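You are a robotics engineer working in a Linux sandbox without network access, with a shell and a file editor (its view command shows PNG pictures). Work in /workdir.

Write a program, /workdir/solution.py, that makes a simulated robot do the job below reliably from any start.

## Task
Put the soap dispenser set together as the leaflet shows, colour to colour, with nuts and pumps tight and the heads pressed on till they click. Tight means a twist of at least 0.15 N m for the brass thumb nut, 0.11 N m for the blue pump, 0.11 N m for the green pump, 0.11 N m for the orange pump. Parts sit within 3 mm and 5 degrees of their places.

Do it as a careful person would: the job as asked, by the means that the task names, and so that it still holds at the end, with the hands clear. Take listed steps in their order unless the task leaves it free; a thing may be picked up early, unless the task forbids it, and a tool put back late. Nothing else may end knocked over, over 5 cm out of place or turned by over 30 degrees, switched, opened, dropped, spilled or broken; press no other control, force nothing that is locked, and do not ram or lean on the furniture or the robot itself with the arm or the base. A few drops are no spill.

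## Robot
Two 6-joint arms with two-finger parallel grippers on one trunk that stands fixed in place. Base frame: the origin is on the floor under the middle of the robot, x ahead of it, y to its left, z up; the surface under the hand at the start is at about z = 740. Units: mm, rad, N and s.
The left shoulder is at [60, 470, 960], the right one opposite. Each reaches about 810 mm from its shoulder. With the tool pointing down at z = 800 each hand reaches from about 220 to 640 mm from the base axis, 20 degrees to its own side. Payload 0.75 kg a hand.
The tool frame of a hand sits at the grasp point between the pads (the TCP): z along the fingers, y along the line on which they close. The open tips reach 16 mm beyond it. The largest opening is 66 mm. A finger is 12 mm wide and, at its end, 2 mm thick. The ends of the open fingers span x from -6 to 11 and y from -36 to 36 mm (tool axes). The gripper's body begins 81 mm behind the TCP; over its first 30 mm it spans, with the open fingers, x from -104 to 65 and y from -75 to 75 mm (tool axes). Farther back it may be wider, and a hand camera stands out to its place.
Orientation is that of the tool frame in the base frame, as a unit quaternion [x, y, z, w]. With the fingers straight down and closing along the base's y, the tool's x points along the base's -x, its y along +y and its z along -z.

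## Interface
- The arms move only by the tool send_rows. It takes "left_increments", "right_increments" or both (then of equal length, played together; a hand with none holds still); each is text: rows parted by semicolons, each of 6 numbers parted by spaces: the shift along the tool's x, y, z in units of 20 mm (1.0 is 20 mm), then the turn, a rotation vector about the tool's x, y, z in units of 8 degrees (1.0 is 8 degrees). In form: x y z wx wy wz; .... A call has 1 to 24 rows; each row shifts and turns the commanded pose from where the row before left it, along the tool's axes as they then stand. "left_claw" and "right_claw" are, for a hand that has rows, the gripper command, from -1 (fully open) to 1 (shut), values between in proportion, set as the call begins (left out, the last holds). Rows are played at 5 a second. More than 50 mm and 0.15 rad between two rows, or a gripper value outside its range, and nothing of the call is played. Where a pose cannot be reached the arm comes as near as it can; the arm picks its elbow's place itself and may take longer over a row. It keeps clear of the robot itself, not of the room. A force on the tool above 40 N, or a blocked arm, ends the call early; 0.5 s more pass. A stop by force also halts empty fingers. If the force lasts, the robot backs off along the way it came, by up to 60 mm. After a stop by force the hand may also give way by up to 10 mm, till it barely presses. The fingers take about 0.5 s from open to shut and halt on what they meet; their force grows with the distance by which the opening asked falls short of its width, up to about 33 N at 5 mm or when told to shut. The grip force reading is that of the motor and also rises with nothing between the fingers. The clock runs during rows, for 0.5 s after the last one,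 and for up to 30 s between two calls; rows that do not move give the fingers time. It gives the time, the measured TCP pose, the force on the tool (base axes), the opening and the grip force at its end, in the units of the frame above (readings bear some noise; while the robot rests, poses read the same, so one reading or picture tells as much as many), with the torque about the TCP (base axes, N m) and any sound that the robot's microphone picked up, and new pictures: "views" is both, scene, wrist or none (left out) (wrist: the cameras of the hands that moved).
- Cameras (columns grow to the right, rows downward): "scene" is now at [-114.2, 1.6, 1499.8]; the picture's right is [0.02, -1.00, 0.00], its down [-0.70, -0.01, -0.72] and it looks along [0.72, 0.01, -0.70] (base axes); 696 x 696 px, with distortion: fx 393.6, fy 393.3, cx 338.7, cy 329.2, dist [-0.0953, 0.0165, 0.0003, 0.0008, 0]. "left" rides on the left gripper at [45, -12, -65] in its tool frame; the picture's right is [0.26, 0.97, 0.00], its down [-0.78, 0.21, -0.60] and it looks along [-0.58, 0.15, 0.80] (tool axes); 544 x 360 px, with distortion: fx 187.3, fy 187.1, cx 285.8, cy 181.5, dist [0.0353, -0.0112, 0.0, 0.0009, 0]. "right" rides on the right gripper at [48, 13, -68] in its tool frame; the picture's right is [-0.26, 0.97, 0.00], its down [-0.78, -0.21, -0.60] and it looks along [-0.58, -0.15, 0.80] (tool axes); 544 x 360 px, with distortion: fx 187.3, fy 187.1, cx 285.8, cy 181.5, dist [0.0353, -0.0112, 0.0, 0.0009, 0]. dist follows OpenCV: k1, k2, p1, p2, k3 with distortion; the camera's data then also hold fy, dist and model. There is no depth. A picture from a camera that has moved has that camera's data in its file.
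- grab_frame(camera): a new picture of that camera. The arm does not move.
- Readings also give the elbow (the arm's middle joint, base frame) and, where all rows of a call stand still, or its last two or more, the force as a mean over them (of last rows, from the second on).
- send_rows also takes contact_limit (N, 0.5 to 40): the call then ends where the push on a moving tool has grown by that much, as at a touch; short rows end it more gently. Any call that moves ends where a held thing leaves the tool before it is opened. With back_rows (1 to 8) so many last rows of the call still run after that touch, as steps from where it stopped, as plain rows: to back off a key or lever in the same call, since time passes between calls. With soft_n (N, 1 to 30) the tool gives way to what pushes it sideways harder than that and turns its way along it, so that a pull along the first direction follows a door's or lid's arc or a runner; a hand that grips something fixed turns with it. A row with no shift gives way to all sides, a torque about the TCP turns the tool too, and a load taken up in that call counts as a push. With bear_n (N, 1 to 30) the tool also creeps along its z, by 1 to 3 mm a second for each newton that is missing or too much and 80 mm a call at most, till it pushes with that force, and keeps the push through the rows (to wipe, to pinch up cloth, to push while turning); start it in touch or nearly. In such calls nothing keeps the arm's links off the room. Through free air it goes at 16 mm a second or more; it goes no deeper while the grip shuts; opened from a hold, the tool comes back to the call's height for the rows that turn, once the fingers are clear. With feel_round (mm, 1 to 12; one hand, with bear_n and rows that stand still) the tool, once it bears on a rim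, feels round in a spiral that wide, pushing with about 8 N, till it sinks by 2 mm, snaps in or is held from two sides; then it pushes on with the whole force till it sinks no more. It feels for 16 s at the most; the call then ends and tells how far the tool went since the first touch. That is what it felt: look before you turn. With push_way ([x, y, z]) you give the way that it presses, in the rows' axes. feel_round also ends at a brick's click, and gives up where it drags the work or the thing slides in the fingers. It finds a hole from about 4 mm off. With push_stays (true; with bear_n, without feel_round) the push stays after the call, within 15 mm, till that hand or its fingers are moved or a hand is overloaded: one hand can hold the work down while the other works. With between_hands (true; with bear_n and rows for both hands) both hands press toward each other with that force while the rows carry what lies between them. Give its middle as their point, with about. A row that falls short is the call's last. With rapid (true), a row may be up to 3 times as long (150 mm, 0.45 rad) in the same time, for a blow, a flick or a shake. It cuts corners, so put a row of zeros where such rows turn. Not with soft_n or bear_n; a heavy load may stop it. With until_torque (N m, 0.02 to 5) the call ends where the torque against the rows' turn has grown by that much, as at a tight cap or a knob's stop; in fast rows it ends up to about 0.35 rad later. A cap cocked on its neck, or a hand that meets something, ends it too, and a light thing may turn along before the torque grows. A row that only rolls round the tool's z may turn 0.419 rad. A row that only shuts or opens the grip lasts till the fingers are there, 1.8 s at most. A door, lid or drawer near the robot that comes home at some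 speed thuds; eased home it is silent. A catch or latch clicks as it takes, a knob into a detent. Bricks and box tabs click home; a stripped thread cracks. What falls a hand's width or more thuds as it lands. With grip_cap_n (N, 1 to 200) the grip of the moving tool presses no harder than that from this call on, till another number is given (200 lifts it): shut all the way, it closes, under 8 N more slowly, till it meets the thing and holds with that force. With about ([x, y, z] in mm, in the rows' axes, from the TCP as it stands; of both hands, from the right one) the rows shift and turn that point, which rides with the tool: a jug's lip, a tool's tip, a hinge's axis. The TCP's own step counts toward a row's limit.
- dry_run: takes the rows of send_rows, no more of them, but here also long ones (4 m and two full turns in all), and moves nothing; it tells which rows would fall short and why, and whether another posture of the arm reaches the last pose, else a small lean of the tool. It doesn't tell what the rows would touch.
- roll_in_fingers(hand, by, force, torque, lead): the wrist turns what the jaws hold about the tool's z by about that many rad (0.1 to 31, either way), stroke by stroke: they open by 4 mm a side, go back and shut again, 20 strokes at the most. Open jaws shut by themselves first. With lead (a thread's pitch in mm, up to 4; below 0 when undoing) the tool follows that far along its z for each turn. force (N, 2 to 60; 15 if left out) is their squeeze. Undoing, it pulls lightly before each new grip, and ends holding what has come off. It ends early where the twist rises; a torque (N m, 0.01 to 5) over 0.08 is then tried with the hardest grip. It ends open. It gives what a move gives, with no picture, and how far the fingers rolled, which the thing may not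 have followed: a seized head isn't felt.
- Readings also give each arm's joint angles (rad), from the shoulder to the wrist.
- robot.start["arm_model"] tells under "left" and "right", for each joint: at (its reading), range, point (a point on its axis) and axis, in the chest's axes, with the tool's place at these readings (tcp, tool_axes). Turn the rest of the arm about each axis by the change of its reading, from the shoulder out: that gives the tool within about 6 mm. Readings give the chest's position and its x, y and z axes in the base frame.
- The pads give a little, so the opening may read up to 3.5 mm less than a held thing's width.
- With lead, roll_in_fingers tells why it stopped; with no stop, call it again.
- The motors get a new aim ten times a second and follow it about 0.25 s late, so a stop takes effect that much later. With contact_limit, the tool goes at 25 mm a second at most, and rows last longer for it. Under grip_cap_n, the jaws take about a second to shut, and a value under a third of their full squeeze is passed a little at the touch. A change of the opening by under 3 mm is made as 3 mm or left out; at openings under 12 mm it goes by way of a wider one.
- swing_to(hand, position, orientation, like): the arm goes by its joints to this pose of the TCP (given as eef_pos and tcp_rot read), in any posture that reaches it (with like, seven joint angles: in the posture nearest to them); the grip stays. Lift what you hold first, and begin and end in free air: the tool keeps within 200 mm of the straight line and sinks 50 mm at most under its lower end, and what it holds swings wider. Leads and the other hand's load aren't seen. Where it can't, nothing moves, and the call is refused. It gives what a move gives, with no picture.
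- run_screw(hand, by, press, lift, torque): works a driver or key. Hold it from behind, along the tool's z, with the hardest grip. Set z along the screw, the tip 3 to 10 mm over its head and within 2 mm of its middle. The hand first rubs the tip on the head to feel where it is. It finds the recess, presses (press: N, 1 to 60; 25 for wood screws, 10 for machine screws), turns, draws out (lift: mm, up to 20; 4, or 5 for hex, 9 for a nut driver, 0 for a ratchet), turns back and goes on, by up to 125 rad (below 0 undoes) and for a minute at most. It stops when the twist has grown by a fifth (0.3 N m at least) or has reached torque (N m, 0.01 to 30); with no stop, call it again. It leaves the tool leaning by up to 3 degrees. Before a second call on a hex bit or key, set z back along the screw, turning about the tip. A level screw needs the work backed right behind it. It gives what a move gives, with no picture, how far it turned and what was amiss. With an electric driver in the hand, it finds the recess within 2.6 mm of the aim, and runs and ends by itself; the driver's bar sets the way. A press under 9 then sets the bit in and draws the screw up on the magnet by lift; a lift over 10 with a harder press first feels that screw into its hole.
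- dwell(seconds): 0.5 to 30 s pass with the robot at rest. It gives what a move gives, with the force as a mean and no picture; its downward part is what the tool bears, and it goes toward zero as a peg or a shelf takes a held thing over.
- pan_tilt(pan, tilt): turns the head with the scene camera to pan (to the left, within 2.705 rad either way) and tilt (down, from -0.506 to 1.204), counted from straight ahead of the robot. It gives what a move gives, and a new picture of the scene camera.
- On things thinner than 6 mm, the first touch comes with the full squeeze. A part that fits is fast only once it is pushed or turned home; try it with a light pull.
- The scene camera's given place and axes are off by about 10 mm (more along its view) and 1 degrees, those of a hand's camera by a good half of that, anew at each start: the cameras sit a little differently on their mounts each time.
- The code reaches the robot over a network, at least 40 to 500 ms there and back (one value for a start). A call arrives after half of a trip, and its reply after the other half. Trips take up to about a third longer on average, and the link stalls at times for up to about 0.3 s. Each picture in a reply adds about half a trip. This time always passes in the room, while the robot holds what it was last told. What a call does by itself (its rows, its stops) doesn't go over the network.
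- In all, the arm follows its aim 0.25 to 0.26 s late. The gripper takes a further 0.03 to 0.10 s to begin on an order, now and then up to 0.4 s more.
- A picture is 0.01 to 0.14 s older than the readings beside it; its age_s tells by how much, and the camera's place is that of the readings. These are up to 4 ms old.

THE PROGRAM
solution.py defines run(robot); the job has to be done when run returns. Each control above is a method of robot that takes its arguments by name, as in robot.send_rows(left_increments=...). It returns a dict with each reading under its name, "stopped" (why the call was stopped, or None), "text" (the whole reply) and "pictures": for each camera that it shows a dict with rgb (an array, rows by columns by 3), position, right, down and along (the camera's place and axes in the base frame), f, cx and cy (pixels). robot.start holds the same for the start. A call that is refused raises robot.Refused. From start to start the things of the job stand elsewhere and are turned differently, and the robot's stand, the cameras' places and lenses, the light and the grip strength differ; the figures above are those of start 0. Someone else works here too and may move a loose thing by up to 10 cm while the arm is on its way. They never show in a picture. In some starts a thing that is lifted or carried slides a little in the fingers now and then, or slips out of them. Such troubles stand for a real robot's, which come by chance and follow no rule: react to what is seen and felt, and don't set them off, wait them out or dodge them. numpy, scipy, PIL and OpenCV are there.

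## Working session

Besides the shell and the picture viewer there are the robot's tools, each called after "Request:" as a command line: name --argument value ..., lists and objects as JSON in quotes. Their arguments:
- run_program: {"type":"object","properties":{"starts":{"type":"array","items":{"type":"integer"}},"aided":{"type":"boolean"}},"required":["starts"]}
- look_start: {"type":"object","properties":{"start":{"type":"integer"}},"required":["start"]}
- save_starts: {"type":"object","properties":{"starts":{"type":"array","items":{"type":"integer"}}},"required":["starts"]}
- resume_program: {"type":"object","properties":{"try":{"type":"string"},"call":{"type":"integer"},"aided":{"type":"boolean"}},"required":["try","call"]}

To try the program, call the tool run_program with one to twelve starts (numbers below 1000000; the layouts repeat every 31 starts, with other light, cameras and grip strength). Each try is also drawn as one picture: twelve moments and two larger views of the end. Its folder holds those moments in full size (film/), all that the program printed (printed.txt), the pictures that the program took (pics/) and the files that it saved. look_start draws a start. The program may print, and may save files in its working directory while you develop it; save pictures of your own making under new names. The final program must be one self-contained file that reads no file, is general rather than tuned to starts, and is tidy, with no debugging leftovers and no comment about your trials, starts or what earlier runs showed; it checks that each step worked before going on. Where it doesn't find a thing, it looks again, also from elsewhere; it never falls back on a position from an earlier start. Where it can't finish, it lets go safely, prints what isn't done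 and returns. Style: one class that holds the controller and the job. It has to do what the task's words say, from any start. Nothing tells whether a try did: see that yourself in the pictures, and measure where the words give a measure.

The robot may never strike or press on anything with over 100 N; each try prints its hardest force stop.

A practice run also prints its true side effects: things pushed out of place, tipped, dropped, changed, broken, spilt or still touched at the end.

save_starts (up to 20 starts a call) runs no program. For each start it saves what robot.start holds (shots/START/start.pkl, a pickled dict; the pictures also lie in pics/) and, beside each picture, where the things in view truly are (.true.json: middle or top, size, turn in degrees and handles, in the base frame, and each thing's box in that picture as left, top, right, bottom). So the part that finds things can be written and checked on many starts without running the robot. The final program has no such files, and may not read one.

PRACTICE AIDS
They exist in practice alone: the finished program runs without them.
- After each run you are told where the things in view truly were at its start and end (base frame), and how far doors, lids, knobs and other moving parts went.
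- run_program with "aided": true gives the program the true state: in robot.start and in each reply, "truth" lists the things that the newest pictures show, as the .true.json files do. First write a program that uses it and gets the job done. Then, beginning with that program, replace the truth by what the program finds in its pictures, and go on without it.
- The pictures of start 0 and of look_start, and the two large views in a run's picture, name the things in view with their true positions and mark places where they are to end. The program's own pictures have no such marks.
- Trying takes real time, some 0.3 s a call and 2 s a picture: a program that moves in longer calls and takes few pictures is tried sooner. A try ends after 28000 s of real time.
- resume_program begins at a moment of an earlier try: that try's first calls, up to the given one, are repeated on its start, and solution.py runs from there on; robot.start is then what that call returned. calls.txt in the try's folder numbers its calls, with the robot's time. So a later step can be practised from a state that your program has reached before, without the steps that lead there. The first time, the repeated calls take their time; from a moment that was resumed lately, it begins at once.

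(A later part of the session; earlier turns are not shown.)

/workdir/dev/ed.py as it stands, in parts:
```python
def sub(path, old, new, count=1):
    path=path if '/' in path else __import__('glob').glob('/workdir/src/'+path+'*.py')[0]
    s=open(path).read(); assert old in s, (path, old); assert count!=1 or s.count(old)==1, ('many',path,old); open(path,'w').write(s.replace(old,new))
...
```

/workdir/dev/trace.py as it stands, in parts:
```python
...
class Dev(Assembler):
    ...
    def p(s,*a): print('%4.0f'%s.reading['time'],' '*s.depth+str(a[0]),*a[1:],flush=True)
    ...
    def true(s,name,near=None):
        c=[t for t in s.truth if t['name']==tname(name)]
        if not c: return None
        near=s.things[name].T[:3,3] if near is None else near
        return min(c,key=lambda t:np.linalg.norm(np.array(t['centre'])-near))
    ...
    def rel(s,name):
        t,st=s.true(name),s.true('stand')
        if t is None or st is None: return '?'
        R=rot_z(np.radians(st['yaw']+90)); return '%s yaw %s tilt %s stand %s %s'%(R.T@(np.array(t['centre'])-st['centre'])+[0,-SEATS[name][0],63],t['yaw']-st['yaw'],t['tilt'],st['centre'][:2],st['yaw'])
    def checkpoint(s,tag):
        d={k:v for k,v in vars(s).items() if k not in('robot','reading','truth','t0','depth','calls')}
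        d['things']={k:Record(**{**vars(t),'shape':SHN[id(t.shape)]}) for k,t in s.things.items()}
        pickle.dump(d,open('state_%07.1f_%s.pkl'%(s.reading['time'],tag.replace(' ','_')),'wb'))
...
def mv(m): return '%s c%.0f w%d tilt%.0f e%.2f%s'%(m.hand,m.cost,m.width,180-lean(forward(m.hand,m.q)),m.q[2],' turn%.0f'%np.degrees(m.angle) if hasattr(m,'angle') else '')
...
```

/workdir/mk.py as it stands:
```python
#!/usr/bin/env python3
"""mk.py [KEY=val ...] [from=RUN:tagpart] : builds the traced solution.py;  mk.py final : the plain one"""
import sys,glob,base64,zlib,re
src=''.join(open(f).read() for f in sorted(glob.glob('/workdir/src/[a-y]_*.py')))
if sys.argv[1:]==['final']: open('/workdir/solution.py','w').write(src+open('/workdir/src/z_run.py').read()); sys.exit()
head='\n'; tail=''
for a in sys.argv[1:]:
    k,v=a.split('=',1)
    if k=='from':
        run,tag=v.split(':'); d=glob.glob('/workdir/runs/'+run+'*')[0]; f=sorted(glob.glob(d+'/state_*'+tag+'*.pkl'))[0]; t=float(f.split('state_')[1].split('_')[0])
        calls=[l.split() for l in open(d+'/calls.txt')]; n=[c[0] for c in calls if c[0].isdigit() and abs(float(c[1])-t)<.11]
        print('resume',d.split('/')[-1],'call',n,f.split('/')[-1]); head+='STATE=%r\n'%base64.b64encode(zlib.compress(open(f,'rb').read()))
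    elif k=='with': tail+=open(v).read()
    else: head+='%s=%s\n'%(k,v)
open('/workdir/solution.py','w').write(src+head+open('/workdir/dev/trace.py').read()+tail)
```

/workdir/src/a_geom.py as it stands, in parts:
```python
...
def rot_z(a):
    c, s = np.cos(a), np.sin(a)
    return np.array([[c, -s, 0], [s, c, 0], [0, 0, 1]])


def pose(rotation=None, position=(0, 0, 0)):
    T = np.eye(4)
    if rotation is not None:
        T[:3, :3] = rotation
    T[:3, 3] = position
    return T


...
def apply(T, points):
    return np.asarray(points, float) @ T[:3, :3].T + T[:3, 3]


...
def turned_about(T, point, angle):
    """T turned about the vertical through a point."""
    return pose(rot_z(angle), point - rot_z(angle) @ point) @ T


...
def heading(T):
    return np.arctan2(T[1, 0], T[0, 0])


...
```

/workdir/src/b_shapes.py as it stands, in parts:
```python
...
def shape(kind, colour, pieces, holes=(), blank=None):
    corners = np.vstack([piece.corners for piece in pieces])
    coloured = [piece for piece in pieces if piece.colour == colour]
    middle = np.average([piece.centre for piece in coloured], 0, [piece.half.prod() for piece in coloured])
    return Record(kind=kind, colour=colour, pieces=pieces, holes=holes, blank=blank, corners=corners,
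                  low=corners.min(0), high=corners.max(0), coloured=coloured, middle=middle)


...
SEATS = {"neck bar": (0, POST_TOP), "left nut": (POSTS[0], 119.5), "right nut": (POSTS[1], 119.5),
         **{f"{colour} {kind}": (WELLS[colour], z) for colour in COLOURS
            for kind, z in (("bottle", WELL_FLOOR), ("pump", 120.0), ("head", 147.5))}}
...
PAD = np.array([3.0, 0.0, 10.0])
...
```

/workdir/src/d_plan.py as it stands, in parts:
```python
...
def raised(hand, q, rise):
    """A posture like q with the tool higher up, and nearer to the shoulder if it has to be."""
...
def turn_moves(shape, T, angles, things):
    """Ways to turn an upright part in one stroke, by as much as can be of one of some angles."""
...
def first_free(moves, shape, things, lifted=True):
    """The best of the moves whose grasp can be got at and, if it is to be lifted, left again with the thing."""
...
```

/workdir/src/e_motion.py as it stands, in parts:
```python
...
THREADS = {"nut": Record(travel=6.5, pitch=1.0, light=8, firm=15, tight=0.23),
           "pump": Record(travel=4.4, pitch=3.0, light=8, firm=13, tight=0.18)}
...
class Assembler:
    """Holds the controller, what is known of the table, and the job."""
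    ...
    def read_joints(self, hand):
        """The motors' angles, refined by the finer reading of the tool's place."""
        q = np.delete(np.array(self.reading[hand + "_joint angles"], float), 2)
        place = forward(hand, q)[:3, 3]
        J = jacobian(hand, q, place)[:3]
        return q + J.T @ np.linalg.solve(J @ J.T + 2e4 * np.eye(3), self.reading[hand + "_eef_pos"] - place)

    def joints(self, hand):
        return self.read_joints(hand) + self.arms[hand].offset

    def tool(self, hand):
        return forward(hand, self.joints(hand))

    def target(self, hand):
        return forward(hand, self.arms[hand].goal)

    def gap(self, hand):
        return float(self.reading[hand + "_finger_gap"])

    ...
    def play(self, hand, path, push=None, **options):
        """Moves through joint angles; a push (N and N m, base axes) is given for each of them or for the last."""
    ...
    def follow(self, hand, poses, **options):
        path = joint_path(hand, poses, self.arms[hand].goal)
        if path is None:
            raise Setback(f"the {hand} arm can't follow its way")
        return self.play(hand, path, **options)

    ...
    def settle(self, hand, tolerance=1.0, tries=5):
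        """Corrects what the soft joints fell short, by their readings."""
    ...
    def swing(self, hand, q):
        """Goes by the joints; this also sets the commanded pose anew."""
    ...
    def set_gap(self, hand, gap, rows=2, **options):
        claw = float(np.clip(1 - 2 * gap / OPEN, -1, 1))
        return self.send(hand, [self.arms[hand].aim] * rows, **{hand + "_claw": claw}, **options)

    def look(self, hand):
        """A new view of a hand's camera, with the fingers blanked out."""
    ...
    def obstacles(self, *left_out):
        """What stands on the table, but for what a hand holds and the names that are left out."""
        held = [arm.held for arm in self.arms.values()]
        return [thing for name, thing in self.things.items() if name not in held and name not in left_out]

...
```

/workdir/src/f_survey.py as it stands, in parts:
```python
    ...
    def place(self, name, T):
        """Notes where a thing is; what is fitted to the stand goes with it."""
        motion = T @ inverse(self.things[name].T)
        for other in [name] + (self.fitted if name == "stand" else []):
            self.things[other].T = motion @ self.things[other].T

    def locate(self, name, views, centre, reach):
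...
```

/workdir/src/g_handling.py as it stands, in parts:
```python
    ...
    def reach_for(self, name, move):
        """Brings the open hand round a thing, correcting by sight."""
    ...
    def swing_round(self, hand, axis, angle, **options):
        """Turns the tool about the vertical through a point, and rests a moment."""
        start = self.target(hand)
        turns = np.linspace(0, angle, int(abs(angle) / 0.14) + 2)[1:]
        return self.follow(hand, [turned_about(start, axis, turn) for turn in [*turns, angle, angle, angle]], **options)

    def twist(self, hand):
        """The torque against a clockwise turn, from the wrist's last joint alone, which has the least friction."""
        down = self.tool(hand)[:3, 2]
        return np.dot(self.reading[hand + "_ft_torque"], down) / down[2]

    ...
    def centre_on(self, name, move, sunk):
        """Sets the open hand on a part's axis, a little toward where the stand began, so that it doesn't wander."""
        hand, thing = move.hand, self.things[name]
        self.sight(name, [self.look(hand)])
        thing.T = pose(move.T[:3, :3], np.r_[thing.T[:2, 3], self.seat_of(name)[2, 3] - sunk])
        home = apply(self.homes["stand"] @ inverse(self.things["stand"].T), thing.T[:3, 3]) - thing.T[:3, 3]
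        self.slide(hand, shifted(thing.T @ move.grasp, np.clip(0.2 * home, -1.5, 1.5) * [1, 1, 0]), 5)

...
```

```bash
cd /workdir && cat dev/ed.py; cat > dev/x1.py <<'EOF'
def x_tighten(s,name):
    thing=s.things[name]; s.quiet=1
    move = first_free(turn_moves(thing.shape, thing.T, [-3.2], s.obstacles(name)), thing.shape, s.obstacles(name), False)
    s.p(mv(move)); hand=move.hand; s.reach_for(name,move); turned=0; th=THREADS[thing.shape.kind]; whole=2*np.pi*th.travel/th.pitch
    def info(tag):
        a=s.arms[hand]; t=s.true(name)
        s.p(tag,'tw %.3f lag %.1f'%(s.twist(hand),1000*(s.read_joints(hand)-a.aim)[5]),'hd %.1f'%np.degrees(heading(s.tool(hand))),'gap %.1f/%.0f'%(s.gap(hand),s.reading[hand+'_finger_force']),apply(s.tool(hand),PAD)-apply(s.target(hand),PAD),s.rel(name))
    for k in range(20):
        s.centre_on(name,move,min(turned/whole,1)*th.travel)
        s.set_gap(hand,0,grip_cap_n=8); start=s.target(hand); ax=thing.T[:3,3]
        try:
            s.follow(hand,[turned_about(start,ax,t) for t in np.linspace(0,move.angle,24)[1:]],until_torque=0.07); stop=0
        except Setback as e:
            print(s.reading['text'][:400]); stop=1
        info('stroke'); turned+=abs(move.angle)
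        if stop:
            s.play(hand,[s.joints(hand)]*2); s.look(hand); info('relaxed')
        s.set_gap(hand,move.opening)
        a=(heading(start)-heading(s.target(hand))+.5)%(2*np.pi)-.5
        Assembler.swing_round(s,hand,ax,a)
        if stop and turned>.8*whole: break
    s.checkpoint('snug'); s.centre_on(name,move,th.travel)
    s.set_gap(hand,0,grip_cap_n=15); s.look(hand); info('firm')
    for k in range(16):
        Assembler.swing_round(s,hand,thing.T[:3,3],-.035*(1+k//4)); s.look(hand); info('step')
    raise Stop
Dev.tighten=x_tighten
EOF
./mk.py from=041_start9:fit_left_nut with=dev/x1.py
```

```text
def sub(path, old, new, count=1):
    path=path if '/' in path else __import__('glob').glob('/workdir/src/'+path+'*.py')[0]
    s=open(path).read(); assert old in s, (path, old); assert count!=1 or s.count(old)==1, ('many',path,old); open(path,'w').write(s.replace(old,new))
def swap(path, start, end, new):
    path=path if '/' in path else __import__('glob').glob('/workdir/src/'+path+'*.py')[0]
    s=open(path).read(); a=s.index(start); b=s.index(end,a+1) if end else len(s); open(path,'w').write(s[:a]+new+s[b:])
resume 041_start9 call ['219'] state_00359.3_fit_left_nut.pkl
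```

Request:
resume_program --try "041_start9" --call 219 --aided true

```text
start 9: the program ran to its end; ended at 711 s after 154 calls; force stops 0; side effects: ds nut0 is still touched; picture: runs/042_start9/film.png
truly, at the start (base frame, mm): neck bar middle [315.0, 107.0, 759.0], turned -90.0 degrees; blue dispenser bottle middle [219.0, 492.0, 800.0], turned 68.0 degrees; green dispenser bottle middle [237.0, 324.0, 800.0], turned -26.0 degrees; orange dispenser bottle middle [324.0, 446.0, 800.0], turned 67.0 degrees; brass thumb nut middle [316.0, 330.0, 748.0], turned 111.0 degrees; blue pump middle [533.0, -161.0, 754.0], turned -134.0 degrees; blue pump head middle [511.0, -283.0, 751.0], turned -179.0 degrees; green pump middle [524.0, -17.0, 754.0], turned 52.0 degrees; green pump head middle [411.0, -438.0, 751.0], turned 101.0 degrees; orange pump middle [393.0, -189.0, 754.0], turned 69.0 degrees; orange pump head middle [321.0, -392.0, 751.0], turned -29.0 degrees; bar rest middle [315.0, 107.0, 748.0], turned -90.0 degrees; dispenser stand middle [418.0, 50.0, 803.0], turned -90.0 degrees; pump holder middle [438.0, -270.0, 794.0], turned -90.0 degrees; peg board middle [298.0, -260.0, 752.0], turned -90.0 degrees; leaflet middle [716.0, 19.0, 873.0], turned -90.0 degrees
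truly, at the end (base frame, mm): neck bar middle [410.0, 50.0, 852.0], turned 91.0 degrees; blue dispenser bottle middle [410.0, 136.0, 812.0], turned 92.0 degrees; green dispenser bottle middle [412.0, 51.0, 812.0], turned -87.0 degrees; orange dispenser bottle middle [415.0, -34.0, 812.0], turned -87.0 degrees; brass thumb nut middle [408.0, 194.0, 863.0], turned 125.0 degrees; blue pump middle [533.0, -161.0, 754.0], turned -134.0 degrees; green pump middle [524.0, -17.0, 754.0], turned 52.0 degrees; green pump head middle [411.0, -438.0, 751.0], turned 101.0 degrees; orange pump middle [393.0, -189.0, 754.0], turned 69.0 degrees; orange pump head middle [321.0, -392.0, 751.0], turned -29.0 degrees; dispenser stand middle [413.0, 51.0, 804.0], turned -89.0 degrees; bar rest middle [316.0, 107.0, 748.0], turned -90.0 degrees; leaflet middle [716.0, 19.0, 873.0], turned -90.0 degrees
nd [415.0, 51.0] -89.0
 666 relaxed tw -0.050 lag 5.0 hd -142.9 gap 23.7/9 [-0.1 -0.1  0.1] [  0.5   0.  122. ] yaw 217.0 tilt 0 stand [415.0, 51.0] -89.0
 674 firm tw -0.040 lag 9.1 hd -119.3 gap 25.2/13 [ 0.2 -1.   9.1] [  0.5   0.  122. ] yaw 217.0 tilt 0 stand [415.0, 51.0] -89.0
 677 step tw 0.090 lag 20.3 hd -120.8 gap 25.2/12 [ 0.5 -0.8  9.1] [  0.5   0.  122. ] yaw 217.0 tilt 0 stand [415.0, 51.0] -89.0
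 680 step tw 0.099 lag 22.4 hd -122.7 gap 25.2/13 [ 0.6 -0.9  9.3] [  0.5   0.  122. ] yaw 217.0 tilt 0 stand [415.0, 51.0] -89.0
 682 step tw 0.069 lag 17.6 hd -124.9 gap 25.1/12 [ 1.  -1.   9.5] [  0.5   0.  122. ] yaw 216.0 tilt 0 stand [415.0, 51.0] -89.0
 685 step tw -0.039 lag 8.8 hd -127.5 gap 24.9/16 [ 1.2 -1.   9.6] [  0.5   0.  122. ] yaw 216.0 tilt 0 stand [415.0, 51.0] -89.0
 687 step tw -0.019 lag 9.0 hd -131.3 gap 24.4/14 [ 2.1 -0.4  9.5] [  0.5   0.  122. ] yaw 216.0 tilt 0 stand [415.0, 51.0] -89.0
 690 step tw -0.000 lag 9.2 hd -135.2 gap 23.9/13 [ 2.6 -0.4  9.4] [  0.5   0.  122. ] yaw 216.0 tilt 0 stand [415.0, 51.0] -89.0
 692 step tw -0.020 lag 18.4 hd -138.6 gap 23.5/16 [ 3.4 -0.1  9.4] [  0.5   0.  122. ] yaw 216.0 tilt 0 stand [415.0, 51.0] -89.0
 695 step tw 0.161 lag 22.5 hd -142.4 gap 23.5/16 [ 3.3 -0.3  9.2] [  0.5   0.  122. ] yaw 216.0 tilt 0 stand [415.0, 51.0] -89.0
 698 step tw 0.223 lag 38.6 hd -147.7 gap 23.5/16 [ 3.4 -0.6  8.9] [  0.5   0.  122. ] yaw 215.0 tilt 0 stand [415.0, 51.0] -89.0
 700 step tw 0.210 lag 29.6 hd -154.1 gap 23.7/16 [ 4.4 -0.4  8.9] [  0.5   0.  122. ] yaw 214.0 tilt 0 stand [415.0, 51.0] -89.0
 703 step tw 0.051 lag 10.4 hd -161.2 gap 23.0/14 [ 5.9 -0.7  9.2] [  0.5   0.  122. ] yaw 214.0 tilt 0 stand [415.0, 51.0] -89.0
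 705 step tw 0.119 lag 23.2 hd -166.5 gap 21.8/14 [ 6.9 -1.1  9. ] [  0.5   0.  122. ] yaw 214.0 tilt 0 stand [415.0, 51.0] -89.0
 709 step tw 0.075 lag 22.7 hd -174.4 gap 20.7/15 [ 8.6 -2.1  9.1] [  0.5   0.  122. ] yaw 214.0 tilt 0 stand [415.0, 51.0] -89.0
  File "solution.py", line 1316, in follow
    return self.play(hand, path, **options)
           ~~~~~~~~~^^^^^^^^^^^^^^^^^^^^^^^
  File "solution.py", line 1310, in play
    return self.send(hand, aims, **options)
           ~~~~~~~~~^^^^^^^^^^^^^^^^^^^^^^^
  File "solution.py", line 1296, in send
    raise Setback(f"the {hand} arm stopped: {reply['stopped'] or 'out of reach'}")
RuntimeError: the left arm stopped: stopped in row 5 (left hand): the held thing left the tool; the commanded pose is now the measured one
```

```bash
cd /workdir && sed -n '/TIGHTEN\|left c[0-9]* w24 tilt.*turn/,$p' runs/042_start9/printed.txt | cut -c1-220 | head -60
```

```text
 395 left c3 w24 tilt0 e1.57 turn-183
 395 REACH_FOR left nut left c3 w24 tilt0 e1.57 turn-183
 399  refit stand 0.86/-0.0 d [-0.2  1.7  0. ] err [ 1.4 -0.9 -0.6] l0/0
 399  refit left nut 0.84/0.3 d [-0.4 -0.1 -0.4] err [ 1.6 -0.  -2.8] l0/0
 402  refit stand 0.92/0.0 d [-0.1 -0.1  0.1] err [ 1.2 -0.9 -0.5] l0/0
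 402  refit left nut 0.88/0.3 d [-0.   0.1  0.1] err [ 1.6 -0.  -2.6] l0/0
 418 stroke tw 0.041 lag 7.2 hd 56.3 gap 23.8/6 [-2.4 -4.9  1.8] [  0.   0. 128.] yaw 57.0 tilt 0 stand [418.0, 50.0] -90.0
 438 stroke tw -0.001 lag 0.8 hd 56.3 gap 23.8/7 [-1.5 -1.4 -0.5] [  0.   0. 127.] yaw 237.0 tilt 0 stand [418.0, 50.0] -90.0
 459 stroke tw -0.020 lag 1.6 hd 56.0 gap 23.7/7 [-2.2 -3.2  0.2] [  0.   0. 127.] yaw 56.0 tilt 0 stand [418.0, 50.0] -90.0
 480 stroke tw 0.040 lag 8.1 hd 56.3 gap 23.8/6 [-2.4 -2.8 -0.3] [  0.   0. 126.] yaw 237.0 tilt 0 stand [418.0, 50.0] -90.0
 500 stroke tw 0.009 lag 5.7 hd 56.4 gap 23.7/8 [-2.5 -3.4  0. ] [  0.   0. 126.] yaw 57.0 tilt 0 stand [418.0, 50.0] -90.0
 523 stroke tw 0.030 lag 10.7 hd 56.6 gap 23.8/5 [-2.7 -3.  -0.4] [ -1.   0. 125.] yaw 238.0 tilt 0 stand [418.0, 50.0] -90.0
 546 stroke tw 0.050 lag 7.6 hd 56.4 gap 23.8/6 [-2.6 -3.5 -0.1] [ -1.   0. 125.] yaw 57.0 tilt 0 stand [418.0, 50.0] -90.0
 565 stroke tw 0.030 lag 9.4 hd 56.5 gap 23.8/6 [-2.9 -2.7  0.3] [ -1.   0. 124.] yaw 237.0 tilt 0 stand [417.0, 50.0] -90.0
 586 stroke tw 0.029 lag 5.5 hd 56.5 gap 23.7/8 [-1.9 -2.9 -0.6] [ -1.   0. 124.] yaw 57.0 tilt 0 stand [417.0, 50.0] -90.0
 606 stroke tw 0.009 lag 12.8 hd 56.8 gap 23.7/7 [-1.9 -3.5 -1.7] [ -1.   0. 123.] yaw 238.0 tilt 0 stand [417.0, 51.0] -90.0
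 628 stroke tw 0.029 lag 9.7 hd 56.7 gap 23.8/6 [-2.  -2.6 -2.5] [  1.5  -0.  123. ] yaw 57.0 tilt 0 stand [416.0, 51.0] -89.0
 649 stroke tw -0.010 lag 11.8 hd 56.6 gap 23.8/6 [-2.5 -2.5 -1.6] [  0.5   0.  122. ] yaw 237.0 tilt 0 stand [416.0, 51.0] -89.0
time: 663.8
left_eef_pos: [418.7, 199.0, 873.8]
left_tcp_rot: [-0.306, 0.952, 0.0, 0.006]
left_wrist_force: [-0.5, 0.4, 0.2]
left_ft_torque: [-0.1, -0.03, -0.07]
left_finger_gap: 23.7
left_finger_force: 9.5
left_joint angles: [0.651, 0.431, 0.0, 1.602, -0.01, 1.101, 1.278]
left_elbow: [203.0, 361.0, 1208.1]
right_eef_pos: [401.4, -536.4, 1154.6]
right_tcp_rot: [0.121, 0.971, 0.007, 0.205]
right_wr
 664 stroke tw -0.069 lag 0.0 hd -143.2 gap 23.7/10 [0. 0. 0.] [  0.5   0.  122. ] yaw 217.0 tilt 0 stand [415.0, 51.0] -89.0
 666 relaxed tw -0.050 lag 5.0 hd -142.9 gap 23.7/9 [-0.1 -0.1  0.1] [  0.5   0.  122. ] yaw 217.0 tilt 0 stand [415.0, 51.0] -89.0
 674 firm tw -0.040 lag 9.1 hd -119.3 gap 25.2/13 [ 0.2 -1.   9.1] [  0.5   0.  122. ] yaw 217.0 tilt 0 stand [415.0, 51.0] -89.0
 677 step tw 0.090 lag 20.3 hd -120.8 gap 25.2/12 [ 0.5 -0.8  9.1] [  0.5   0.  122. ] yaw 217.0 tilt 0 stand [415.0, 51.0] -89.0
 680 step tw 0.099 lag 22.4 hd -122.7 gap 25.2/13 [ 0.6 -0.9  9.3] [  0.5   0.  122. ] yaw 217.0 tilt 0 stand [415.0, 51.0] -89.0
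 682 step tw 0.069 lag 17.6 hd -124.9 gap 25.1/12 [ 1.  -1.   9.5] [  0.5   0.  122. ] yaw 216.0 tilt 0 stand [415.0, 51.0] -89.0
 685 step tw -0.039 lag 8.8 hd -127.5 gap 24.9/16 [ 1.2 -1.   9.6] [  0.5   0.  122. ] yaw 216.0 tilt 0 stand [415.0, 51.0] -89.0
 687 step tw -0.019 lag 9.0 hd -131.3 gap 24.4/14 [ 2.1 -0.4  9.5] [  0.5   0.  122. ] yaw 216.0 tilt 0 stand [415.0, 51.0] -89.0
 690 step tw -0.000 lag 9.2 hd -135.2 gap 23.9/13 [ 2.6 -0.4  9.4] [  0.5   0.  122. ] yaw 216.0 tilt 0 stand [415.0, 51.0] -89.0
 692 step tw -0.020 lag 18.4 hd -138.6 gap 23.5/16 [ 3.4 -0.1  9.4] [  0.5   0.  122. ] yaw 216.0 tilt 0 stand [415.0, 51.0] -89.0
 695 step tw 0.161 lag 22.5 hd -142.4 gap 23.5/16 [ 3.3 -0.3  9.2] [  0.5   0.  122. ] yaw 216.0 tilt 0 stand [415.0, 51.0] -89.0
 698 step tw 0.223 lag 38.6 hd -147.7 gap 23.5/16 [ 3.4 -0.6  8.9] [  0.5   0.  122. ] yaw 215.0 tilt 0 stand [415.0, 51.0] -89.0
 700 step tw 0.210 lag 29.6 hd -154.1 gap 23.7/16 [ 4.4 -0.4  8.9] [  0.5   0.  122. ] yaw 214.0 tilt 0 stand [415.0, 51.0] -89.0
 703 step tw 0.051 lag 10.4 hd -161.2 gap 23.0/14 [ 5.9 -0.7  9.2] [  0.5   0.  122. ] yaw 214.0 tilt 0 stand [415.0, 51.0] -89.0
 705 step tw 0.119 lag 23.2 hd -166.5 gap 21.8/14 [ 6.9 -1.1  9. ] [  0.5   0.  122. ] yaw 214.0 tilt 0 stand [415.0, 51.0] -89.0
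 709 step tw 0.075 lag 22.7 hd -174.4 gap 20.7/15 [ 8.6 -2.1  9.1] [  0.5   0.  122. ] yaw 214.0 tilt 0 stand [415.0, 51.0] -89.0
  File "solution.py", line 1316, in follow
    return self.play(hand, path, **options)
           ~~~~~~~~~^^^^^^^^^^^^^^^^^^^^^^^
  File "solution.py", line 1310, in play
    return self.send(hand, aims, **options)
           ~~~~~~~~~^^^^^^^^^^^^^^^^^^^^^^^
  File "solution.py", line 1296, in send
    raise Setback(f"the {hand} arm stopped: {reply['stopped'] or 'out of reach'}")
RuntimeError: the left arm stopped: stopped in row 5 (left hand): the held thing left the tool; the commanded pose is now the measured one
```

View /workdir/runs/042_start9/film.png

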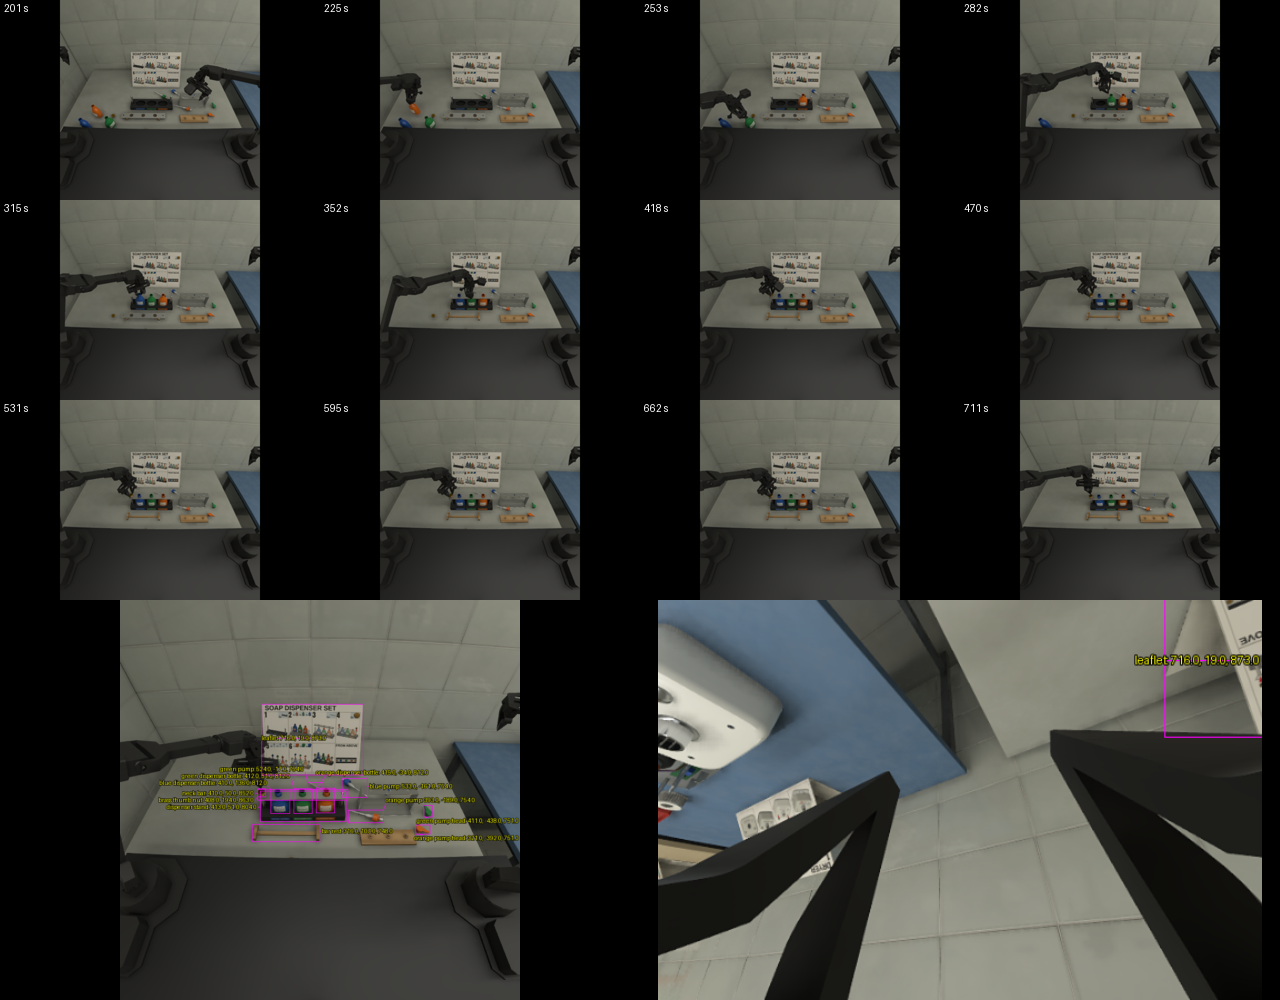

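```bash
cd /workdir && cat > dev/x2.py <<'EOF'
def x_tighten(s,name):
    thing=s.things[name]; s.quiet=1; hand='left'
    s.swing(hand,raised(hand,s.joints(hand),50))
    move = first_free(turn_moves(thing.shape, thing.T, [-3.2], s.obstacles(name)), thing.shape, s.obstacles(name), False)
    s.p(mv(move)); hand=move.hand; s.reach_for(name,move); turned=0; th=THREADS[thing.shape.kind]; whole=2*np.pi*th.travel/th.pitch
    def info(tag):
        a=s.arms[hand]; t=s.true(name)
        s.p(tag,'tw %.3f lag %.1f'%(s.twist(hand),1000*(s.read_joints(hand)-a.aim)[5]),'hd %.1f'%np.degrees(heading(s.tool(hand))),'gap %.1f/%.0f'%(s.gap(hand),s.reading[hand+'_finger_force']),apply(s.tool(hand),PAD),s.rel(name))
    ax=thing.T[:3,3]; Assembler.swing_round(s,hand,ax,-1.0)
    s.centre_on(name,move,th.travel); Assembler.swing_round(s,hand,ax,-1.0); s.settle(hand)
    s.set_gap(hand,0,grip_cap_n=18); s.look(hand); info('firm')
    Assembler.swing_round(s,hand,ax,0.7); s.look(hand); info('loose')
    a=s.arms[hand]
    for tq in (0.05,0.1,0.15,0.2,0.25):
        start=s.target(hand)
        try: s.follow(hand,[turned_about(start,ax,t) for t in np.linspace(0,-.9,25)[1:]],until_torque=tq); print('no stop')
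        except Setback as e:
            print(s.reading['stopped']); print([l for l in s.reading['text'].split('\n') if not l.startswith(('left_','right_','time','chest','head','truth'))][:6])
        info('stop %.2f'%tq); s.look(hand); info('still')
        s.swing(hand,s.joints(hand)); s.look(hand); info('swung')
        Assembler.swing_round(s,hand,ax,0.03); s.look(hand); info('relaxed')
    raise Stop
Dev.tighten=x_tighten
EOF
./mk.py from=042_start9:snug with=dev/x2.py
```

```text
resume 042_start9 call ['342'] state_00669.6_snug.pkl
```

Request:
resume_program --try "042_start9" --call 342 --aided true

```text
start 9: the program ran to its end; ended at 674 s after 4 calls; force stops 0; side effects: none; picture: runs/043_start9/film.png
truly, at the start (base frame, mm): neck bar middle [315.0, 107.0, 759.0], turned -90.0 degrees; blue dispenser bottle middle [219.0, 492.0, 800.0], turned 68.0 degrees; green dispenser bottle middle [237.0, 324.0, 800.0], turned -26.0 degrees; orange dispenser bottle middle [324.0, 446.0, 800.0], turned 67.0 degrees; brass thumb nut middle [316.0, 330.0, 748.0], turned 111.0 degrees; blue pump middle [533.0, -161.0, 754.0], turned -134.0 degrees; blue pump head middle [511.0, -283.0, 751.0], turned -179.0 degrees; green pump middle [524.0, -17.0, 754.0], turned 52.0 degrees; green pump head middle [411.0, -438.0, 751.0], turned 101.0 degrees; orange pump middle [393.0, -189.0, 754.0], turned 69.0 degrees; orange pump head middle [321.0, -392.0, 751.0], turned -29.0 degrees; bar rest middle [315.0, 107.0, 748.0], turned -90.0 degrees; dispenser stand middle [418.0, 50.0, 803.0], turned -90.0 degrees; pump holder middle [438.0, -270.0, 794.0], turned -90.0 degrees; peg board middle [298.0, -260.0, 752.0], turned -90.0 degrees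; leaflet middle [716.0, 19.0, 873.0], turned -90.0 degrees
truly, at the end (base frame, mm): neck bar middle [415.0, 50.0, 850.0], turned 91.0 degrees; blue dispenser bottle middle [413.0, 136.0, 810.0], turned 92.0 degrees; green dispenser bottle middle [415.0, 51.0, 810.0], turned -87.0 degrees; orange dispenser bottle middle [417.0, -34.0, 810.0], turned -88.0 degrees; brass thumb nut middle [413.0, 194.0, 862.0], turned 128.0 degrees; blue pump middle [533.0, -161.0, 754.0], turned -134.0 degrees; green pump middle [524.0, -17.0, 754.0], turned 52.0 degrees; green pump head middle [411.0, -438.0, 751.0], turned 101.0 degrees; orange pump middle [393.0, -189.0, 754.0], turned 69.0 degrees; orange pump head middle [321.0, -392.0, 751.0], turned -29.0 degrees; dispenser stand middle [415.0, 51.0, 803.0], turned -89.0 degrees; bar rest middle [316.0, 107.0, 748.0], turned -90.0 degrees; leaflet middle [716.0, 19.0, 873.0], turned -90.0 degrees
 671 left c4 w24 tilt0 e1.60 turn-183
 671 REACH_FOR left nut left c4 w24 tilt0 e1.60 turn-183
 674  refit stand 0.82/-1.0 d [-1.2 -1.8 -0.2] err [ 1.2 -3.8 -1.4] l9/0
 674  refit left nut 0.20/0.1 d [0. 0. 0.] err [ 1.   7.7 -1.8] l7/0
  File "solution.py", line 2060, in g
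    try: return f(s,*a,**k)
                ~^^^^^^^^^^
  File "solution.py", line 1624, in reach_for
    self.sight(name, views)
    ~~~~~~~~~~^^^^^^^^^^^^^
  File "solution.py", line 1607, in sight
    raise Setback(f"the {name} isn't where it was")
RuntimeError: the left nut isn't where it was
```

```bash
cd /workdir && python - <<'EOF'
exec(open('dev/ed.py').read())
sub('f_','''        for other in [name] + (self.fitted if name == "stand" else []):
            self.things[other].T = motion @ self.things[other].T
''','''        self.things[name].T = T
        for other in self.fitted if name == "stand" else ():
            self.things[other].T = motion @ self.things[other].T
''')
sub('dev/x2.py',"hand='left'\n","hand='left'\n    st=s.things['stand'].T; s.things['stand'].T=pose(rot_z(heading(st)),np.r_[st[:2,3],740])\n    for n in s.fitted: s.things[n].T=s.things['stand'].T@pose(None,(0,SEATS[n][0],SEATS[n][1]-6.5*(n==name)))\n")
EOF
./mk.py from=042_start9:snug with=dev/x2.py
```

```text
resume 042_start9 call ['342'] state_00669.6_snug.pkl
```

Request:
resume_program --try "042_start9" --call 342 --aided true

```text
start 9: the program ran to its end; ended at 748 s after 49 calls; force stops 0; side effects: ds nut0 is still touched; picture: runs/044_start9/film.png
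truly, at the start (base frame, mm): neck bar middle [315.0, 107.0, 759.0], turned -90.0 degrees; blue dispenser bottle middle [219.0, 492.0, 800.0], turned 68.0 degrees; green dispenser bottle middle [237.0, 324.0, 800.0], turned -26.0 degrees; orange dispenser bottle middle [324.0, 446.0, 800.0], turned 67.0 degrees; brass thumb nut middle [316.0, 330.0, 748.0], turned 111.0 degrees; blue pump middle [533.0, -161.0, 754.0], turned -134.0 degrees; blue pump head middle [511.0, -283.0, 751.0], turned -179.0 degrees; green pump middle [524.0, -17.0, 754.0], turned 52.0 degrees; green pump head middle [411.0, -438.0, 751.0], turned 101.0 degrees; orange pump middle [393.0, -189.0, 754.0], turned 69.0 degrees; orange pump head middle [321.0, -392.0, 751.0], turned -29.0 degrees; bar rest middle [315.0, 107.0, 748.0], turned -90.0 degrees; dispenser stand middle [418.0, 50.0, 803.0], turned -90.0 degrees; pump holder middle [438.0, -270.0, 794.0], turned -90.0 degrees; peg board middle [298.0, -260.0, 752.0], turned -90.0 degrees; leaflet middle [716.0, 19.0, 873.0], turned -90.0 degrees
truly, at the end (base frame, mm): neck bar middle [414.0, 50.0, 850.0], turned 91.0 degrees; blue dispenser bottle middle [413.0, 136.0, 810.0], turned 92.0 degrees; green dispenser bottle middle [415.0, 51.0, 810.0], turned -87.0 degrees; orange dispenser bottle middle [417.0, -34.0, 810.0], turned -87.0 degrees; brass thumb nut middle [413.0, 194.0, 862.0], turned 120.0 degrees; blue pump middle [533.0, -161.0, 754.0], turned -134.0 degrees; green pump middle [524.0, -17.0, 754.0], turned 52.0 degrees; green pump head middle [411.0, -438.0, 751.0], turned 101.0 degrees; orange pump middle [393.0, -189.0, 754.0], turned 69.0 degrees; orange pump head middle [321.0, -392.0, 751.0], turned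 -29.0 degrees; dispenser stand middle [415.0, 51.0, 803.0], turned -89.0 degrees; bar rest middle [316.0, 107.0, 748.0], turned -90.0 degrees; leaflet middle [716.0, 19.0, 873.0], turned -90.0 degrees
] -89.0
stopped in row 5 (left hand): the torque grew by the amount asked; the commanded pose is now the measured one
["left joints allow a turn about the tool's z of: [3.491, -2.443]", 'stopped in row 5 (left hand): the torque grew by the amount asked; the commanded pose is now the measured one']
 727 stop 0.15 tw -0.019 lag 0.0 hd 169.5 gap 23.4/16 [415.6 193.  864.8] [  0.5   0.  122. ] yaw 214.0 tilt 0 stand [415.0, 51.0] -89.0
 728 still tw -0.009 lag 0.0 hd 169.5 gap 23.4/16 [415.6 193.  864.8] [  0.5   0.  122. ] yaw 214.0 tilt 0 stand [415.0, 51.0] -89.0
 730 swung tw -0.010 lag 2.0 hd 169.6 gap 23.4/16 [415.6 193.  864.9] [  0.5   0.  122. ] yaw 214.0 tilt 0 stand [415.0, 51.0] -89.0
 733 relaxed tw -0.181 lag -25.3 hd 169.8 gap 23.4/16 [415.6 193.  864.8] [  0.5   0.  122. ] yaw 214.0 tilt 0 stand [415.0, 51.0] -89.0
stopped in row 4 (left hand): the torque grew by the amount asked; the commanded pose is now the measured one
["left joints allow a turn about the tool's z of: [3.316, -2.618]", 'stopped in row 4 (left hand): the torque grew by the amount asked; the commanded pose is now the measured one']
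 735 stop 0.20 tw -0.080 lag 0.0 hd 166.1 gap 23.5/17 [415.5 192.9 864.7] [  0.5   0.  122. ] yaw 211.0 tilt 0 stand [415.0, 51.0] -89.0
 736 still tw -0.070 lag 2.0 hd 166.2 gap 23.5/17 [415.5 192.8 864.6] [  0.5   0.  122. ] yaw 211.0 tilt 0 stand [415.0, 51.0] -89.0
 738 swung tw 0.000 lag 2.0 hd 166.3 gap 23.5/17 [415.4 192.8 864.7] [  0.5   0.  122. ] yaw 211.0 tilt 0 stand [415.0, 51.0] -89.0
 740 relaxed tw -0.190 lag -23.3 hd 166.7 gap 23.5/16 [415.4 192.8 864.8] [  0.5   0.  122. ] yaw 212.0 tilt 0 stand [415.0, 51.0] -89.0
stopped in row 4 (left hand): the torque grew by the amount asked; the commanded pose is now the measured one
["left joints allow a turn about the tool's z of: [3.316, -2.618]", 'stopped in row 4 (left hand): the torque grew by the amount asked; the commanded pose is now the measured one']
 742 stop 0.25 tw -0.030 lag 0.0 hd 163.2 gap 23.5/17 [415.5 192.7 864.7] [  0.5   0.  122. ] yaw 209.0 tilt 0 stand [415.0, 51.0] -89.0
 743 still tw -0.020 lag 2.0 hd 163.3 gap 23.5/17 [415.5 192.7 864.7] [  0.5   0.  122. ] yaw 209.0 tilt 0 stand [415.0, 51.0] -89.0
 745 swung tw -0.040 lag 0.0 hd 163.3 gap 23.5/16 [415.5 192.7 864.7] [  0.5   0.  122. ] yaw 209.0 tilt 0 stand [415.0, 51.0] -89.0
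 748 relaxed tw -0.080 lag -15.4 hd 164.2 gap 23.5/16 [415.5 192.8 864.8] [  0.5   0.  122. ] yaw 209.0 tilt 0 stand [415.0, 51.0] -89.0
```

```bash
cd /workdir && cut -c1-250 runs/044_start9/printed.txt | head -30
```

```text
 671 left c3 w24 tilt0 e1.59 turn-183
 671 REACH_FOR left nut left c3 w24 tilt0 e1.59 turn-183
 674  refit stand 0.83/-0.0 d [-1.3  1.4  0. ] err [ 1.2 -0.5 -0.2] l0/0
 674  refit left nut 0.84/0.3 d [ 0.3  0.4 -1. ] err [ 1.  -0.1 -1.4] l0/0
 676  refit stand 0.89/-0.1 d [ 0.   0.2 -0.1] err [ 1.3 -0.3 -0.4] l0/0
 676  refit left nut 0.89/0.3 d [ 0.1  0.1 -0.5] err [ 1.2  0.1 -2.1] l0/0
 700 firm tw 0.040 lag -1.2 hd -176.4 gap 24.8/16 [416.1 193.4 864.7] [  0.5   0.  122. ] yaw 217.0 tilt 0 stand [415.0, 51.0] -89.0
 704 loose tw -0.099 lag -15.0 hd -136.8 gap 24.6/16 [415.4 194.5 864.8] [  0.5   0.  122. ] yaw 256.0 tilt 0 stand [415.0, 51.0] -89.0
stopped in row 21 (left hand): the torque grew by the amount asked; the commanded pose is now the measured one
["left joints allow a turn about the tool's z of: [3.665, -2.269]", 'stopped in row 21 (left hand): the torque grew by the amount asked; the commanded pose is now the measured one']
 711 stop 0.05 tw -0.029 lag 0.0 hd -177.2 gap 23.7/16 [415.4 193.4 864.7] [  0.5   0.  122. ] yaw 225.0 tilt 0 stand [415.0, 51.0] -89.0
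 712 still tw -0.059 lag 2.0 hd -177.2 gap 23.7/16 [415.4 193.4 864.7] [  0.5   0.  122. ] yaw 225.0 tilt 0 stand [415.0, 51.0] -89.0
 714 swung tw -0.079 lag -2.0 hd -177.2 gap 23.7/16 [415.2 193.4 864.8] [  0.5   0.  122. ] yaw 225.0 tilt 0 stand [415.0, 51.0] -89.0
 716 relaxed tw -0.099 lag -9.3 hd -175.8 gap 23.7/15 [415.2 193.5 864.7] [  0.5   0.  122. ] yaw 227.0 tilt 0 stand [415.0, 51.0] -89.0
stopped in row 5 (left hand): the torque grew by the amount asked; the commanded pose is now the measured one
["left joints allow a turn about the tool's z of: [3.491, -2.443]", 'stopped in row 5 (left hand): the torque grew by the amount asked; the commanded pose is now the measured one']
 719 stop 0.10 tw -0.089 lag 0.0 hd 175.3 gap 23.5/16 [415.7 193.1 864.8] [  0.5   0.  122. ] yaw 219.0 tilt 0 stand [415.0, 51.0] -89.0
 720 still tw -0.059 lag 2.0 hd 175.5 gap 23.5/16 [415.6 193.2 864.8] [  0.5   0.  122. ] yaw 219.0 tilt 0 stand [415.0, 51.0] -89.0
 722 swung tw -0.069 lag 1.0 hd 175.5 gap 23.5/16 [415.6 193.1 864.9] [  0.5   0.  122. ] yaw 219.0 tilt 0 stand [415.0, 51.0] -89.0
 725 relaxed tw -0.159 lag -20.4 hd 176.1 gap 23.5/16 [415.6 193.2 864.8] [  0.5   0.  122. ] yaw 220.0 tilt 0 stand [415.0, 51.0] -89.0
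stopped in row 5 (left hand): the torque grew by the amount asked; the commanded pose is now the measured one
["left joints allow a turn about the tool's z of: [3.491, -2.443]", 'stopped in row 5 (left hand): the torque grew by the amount asked; the commanded pose is now the measured one']
 727 stop 0.15 tw -0.019 lag 0.0 hd 169.5 gap 23.4/16 [415.6 193.  864.8] [  0.5   0.  122. ] yaw 214.0 tilt 0 stand [415.0, 51.0] -89.0
 728 still tw -0.009 lag 0.0 hd 169.5 gap 23.4/16 [415.6 193.  864.8] [  0.5   0.  122. ] yaw 214.0 tilt 0 stand [415.0, 51.0] -89.0
 730 swung tw -0.010 lag 2.0 hd 169.6 gap 23.4/16 [415.6 193.  864.9] [  0.5   0.  122. ] yaw 214.0 tilt 0 stand [415.0, 51.0] -89.0
 733 relaxed tw -0.181 lag -25.3 hd 169.8 gap 23.4/16 [415.6 193.  864.8] [  0.5   0.  122. ] yaw 214.0 tilt 0 stand [415.0, 51.0] -89.0
stopped in row 4 (left hand): the torque grew by the amount asked; the commanded pose is now the measured one
["left joints allow a turn about the tool's z of: [3.316, -2.618]", 'stopped in row 4 (left hand): the torque grew by the amount asked; the commanded pose is now the measured one']
 735 stop 0.20 tw -0.080 lag 0.0 hd 166.1 gap 23.5/17 [415.5 192.9 864.7] [  0.5   0.  122. ] yaw 211.0 tilt 0 stand [415.0, 51.0] -89.0
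 736 still tw -0.070 lag 2.0 hd 166.2 gap 23.5/17 [415.5 192.8 864.6] [  0.5   0.  122. ] yaw 211.0 tilt 0 stand [415.0, 51.0] -89.0
```

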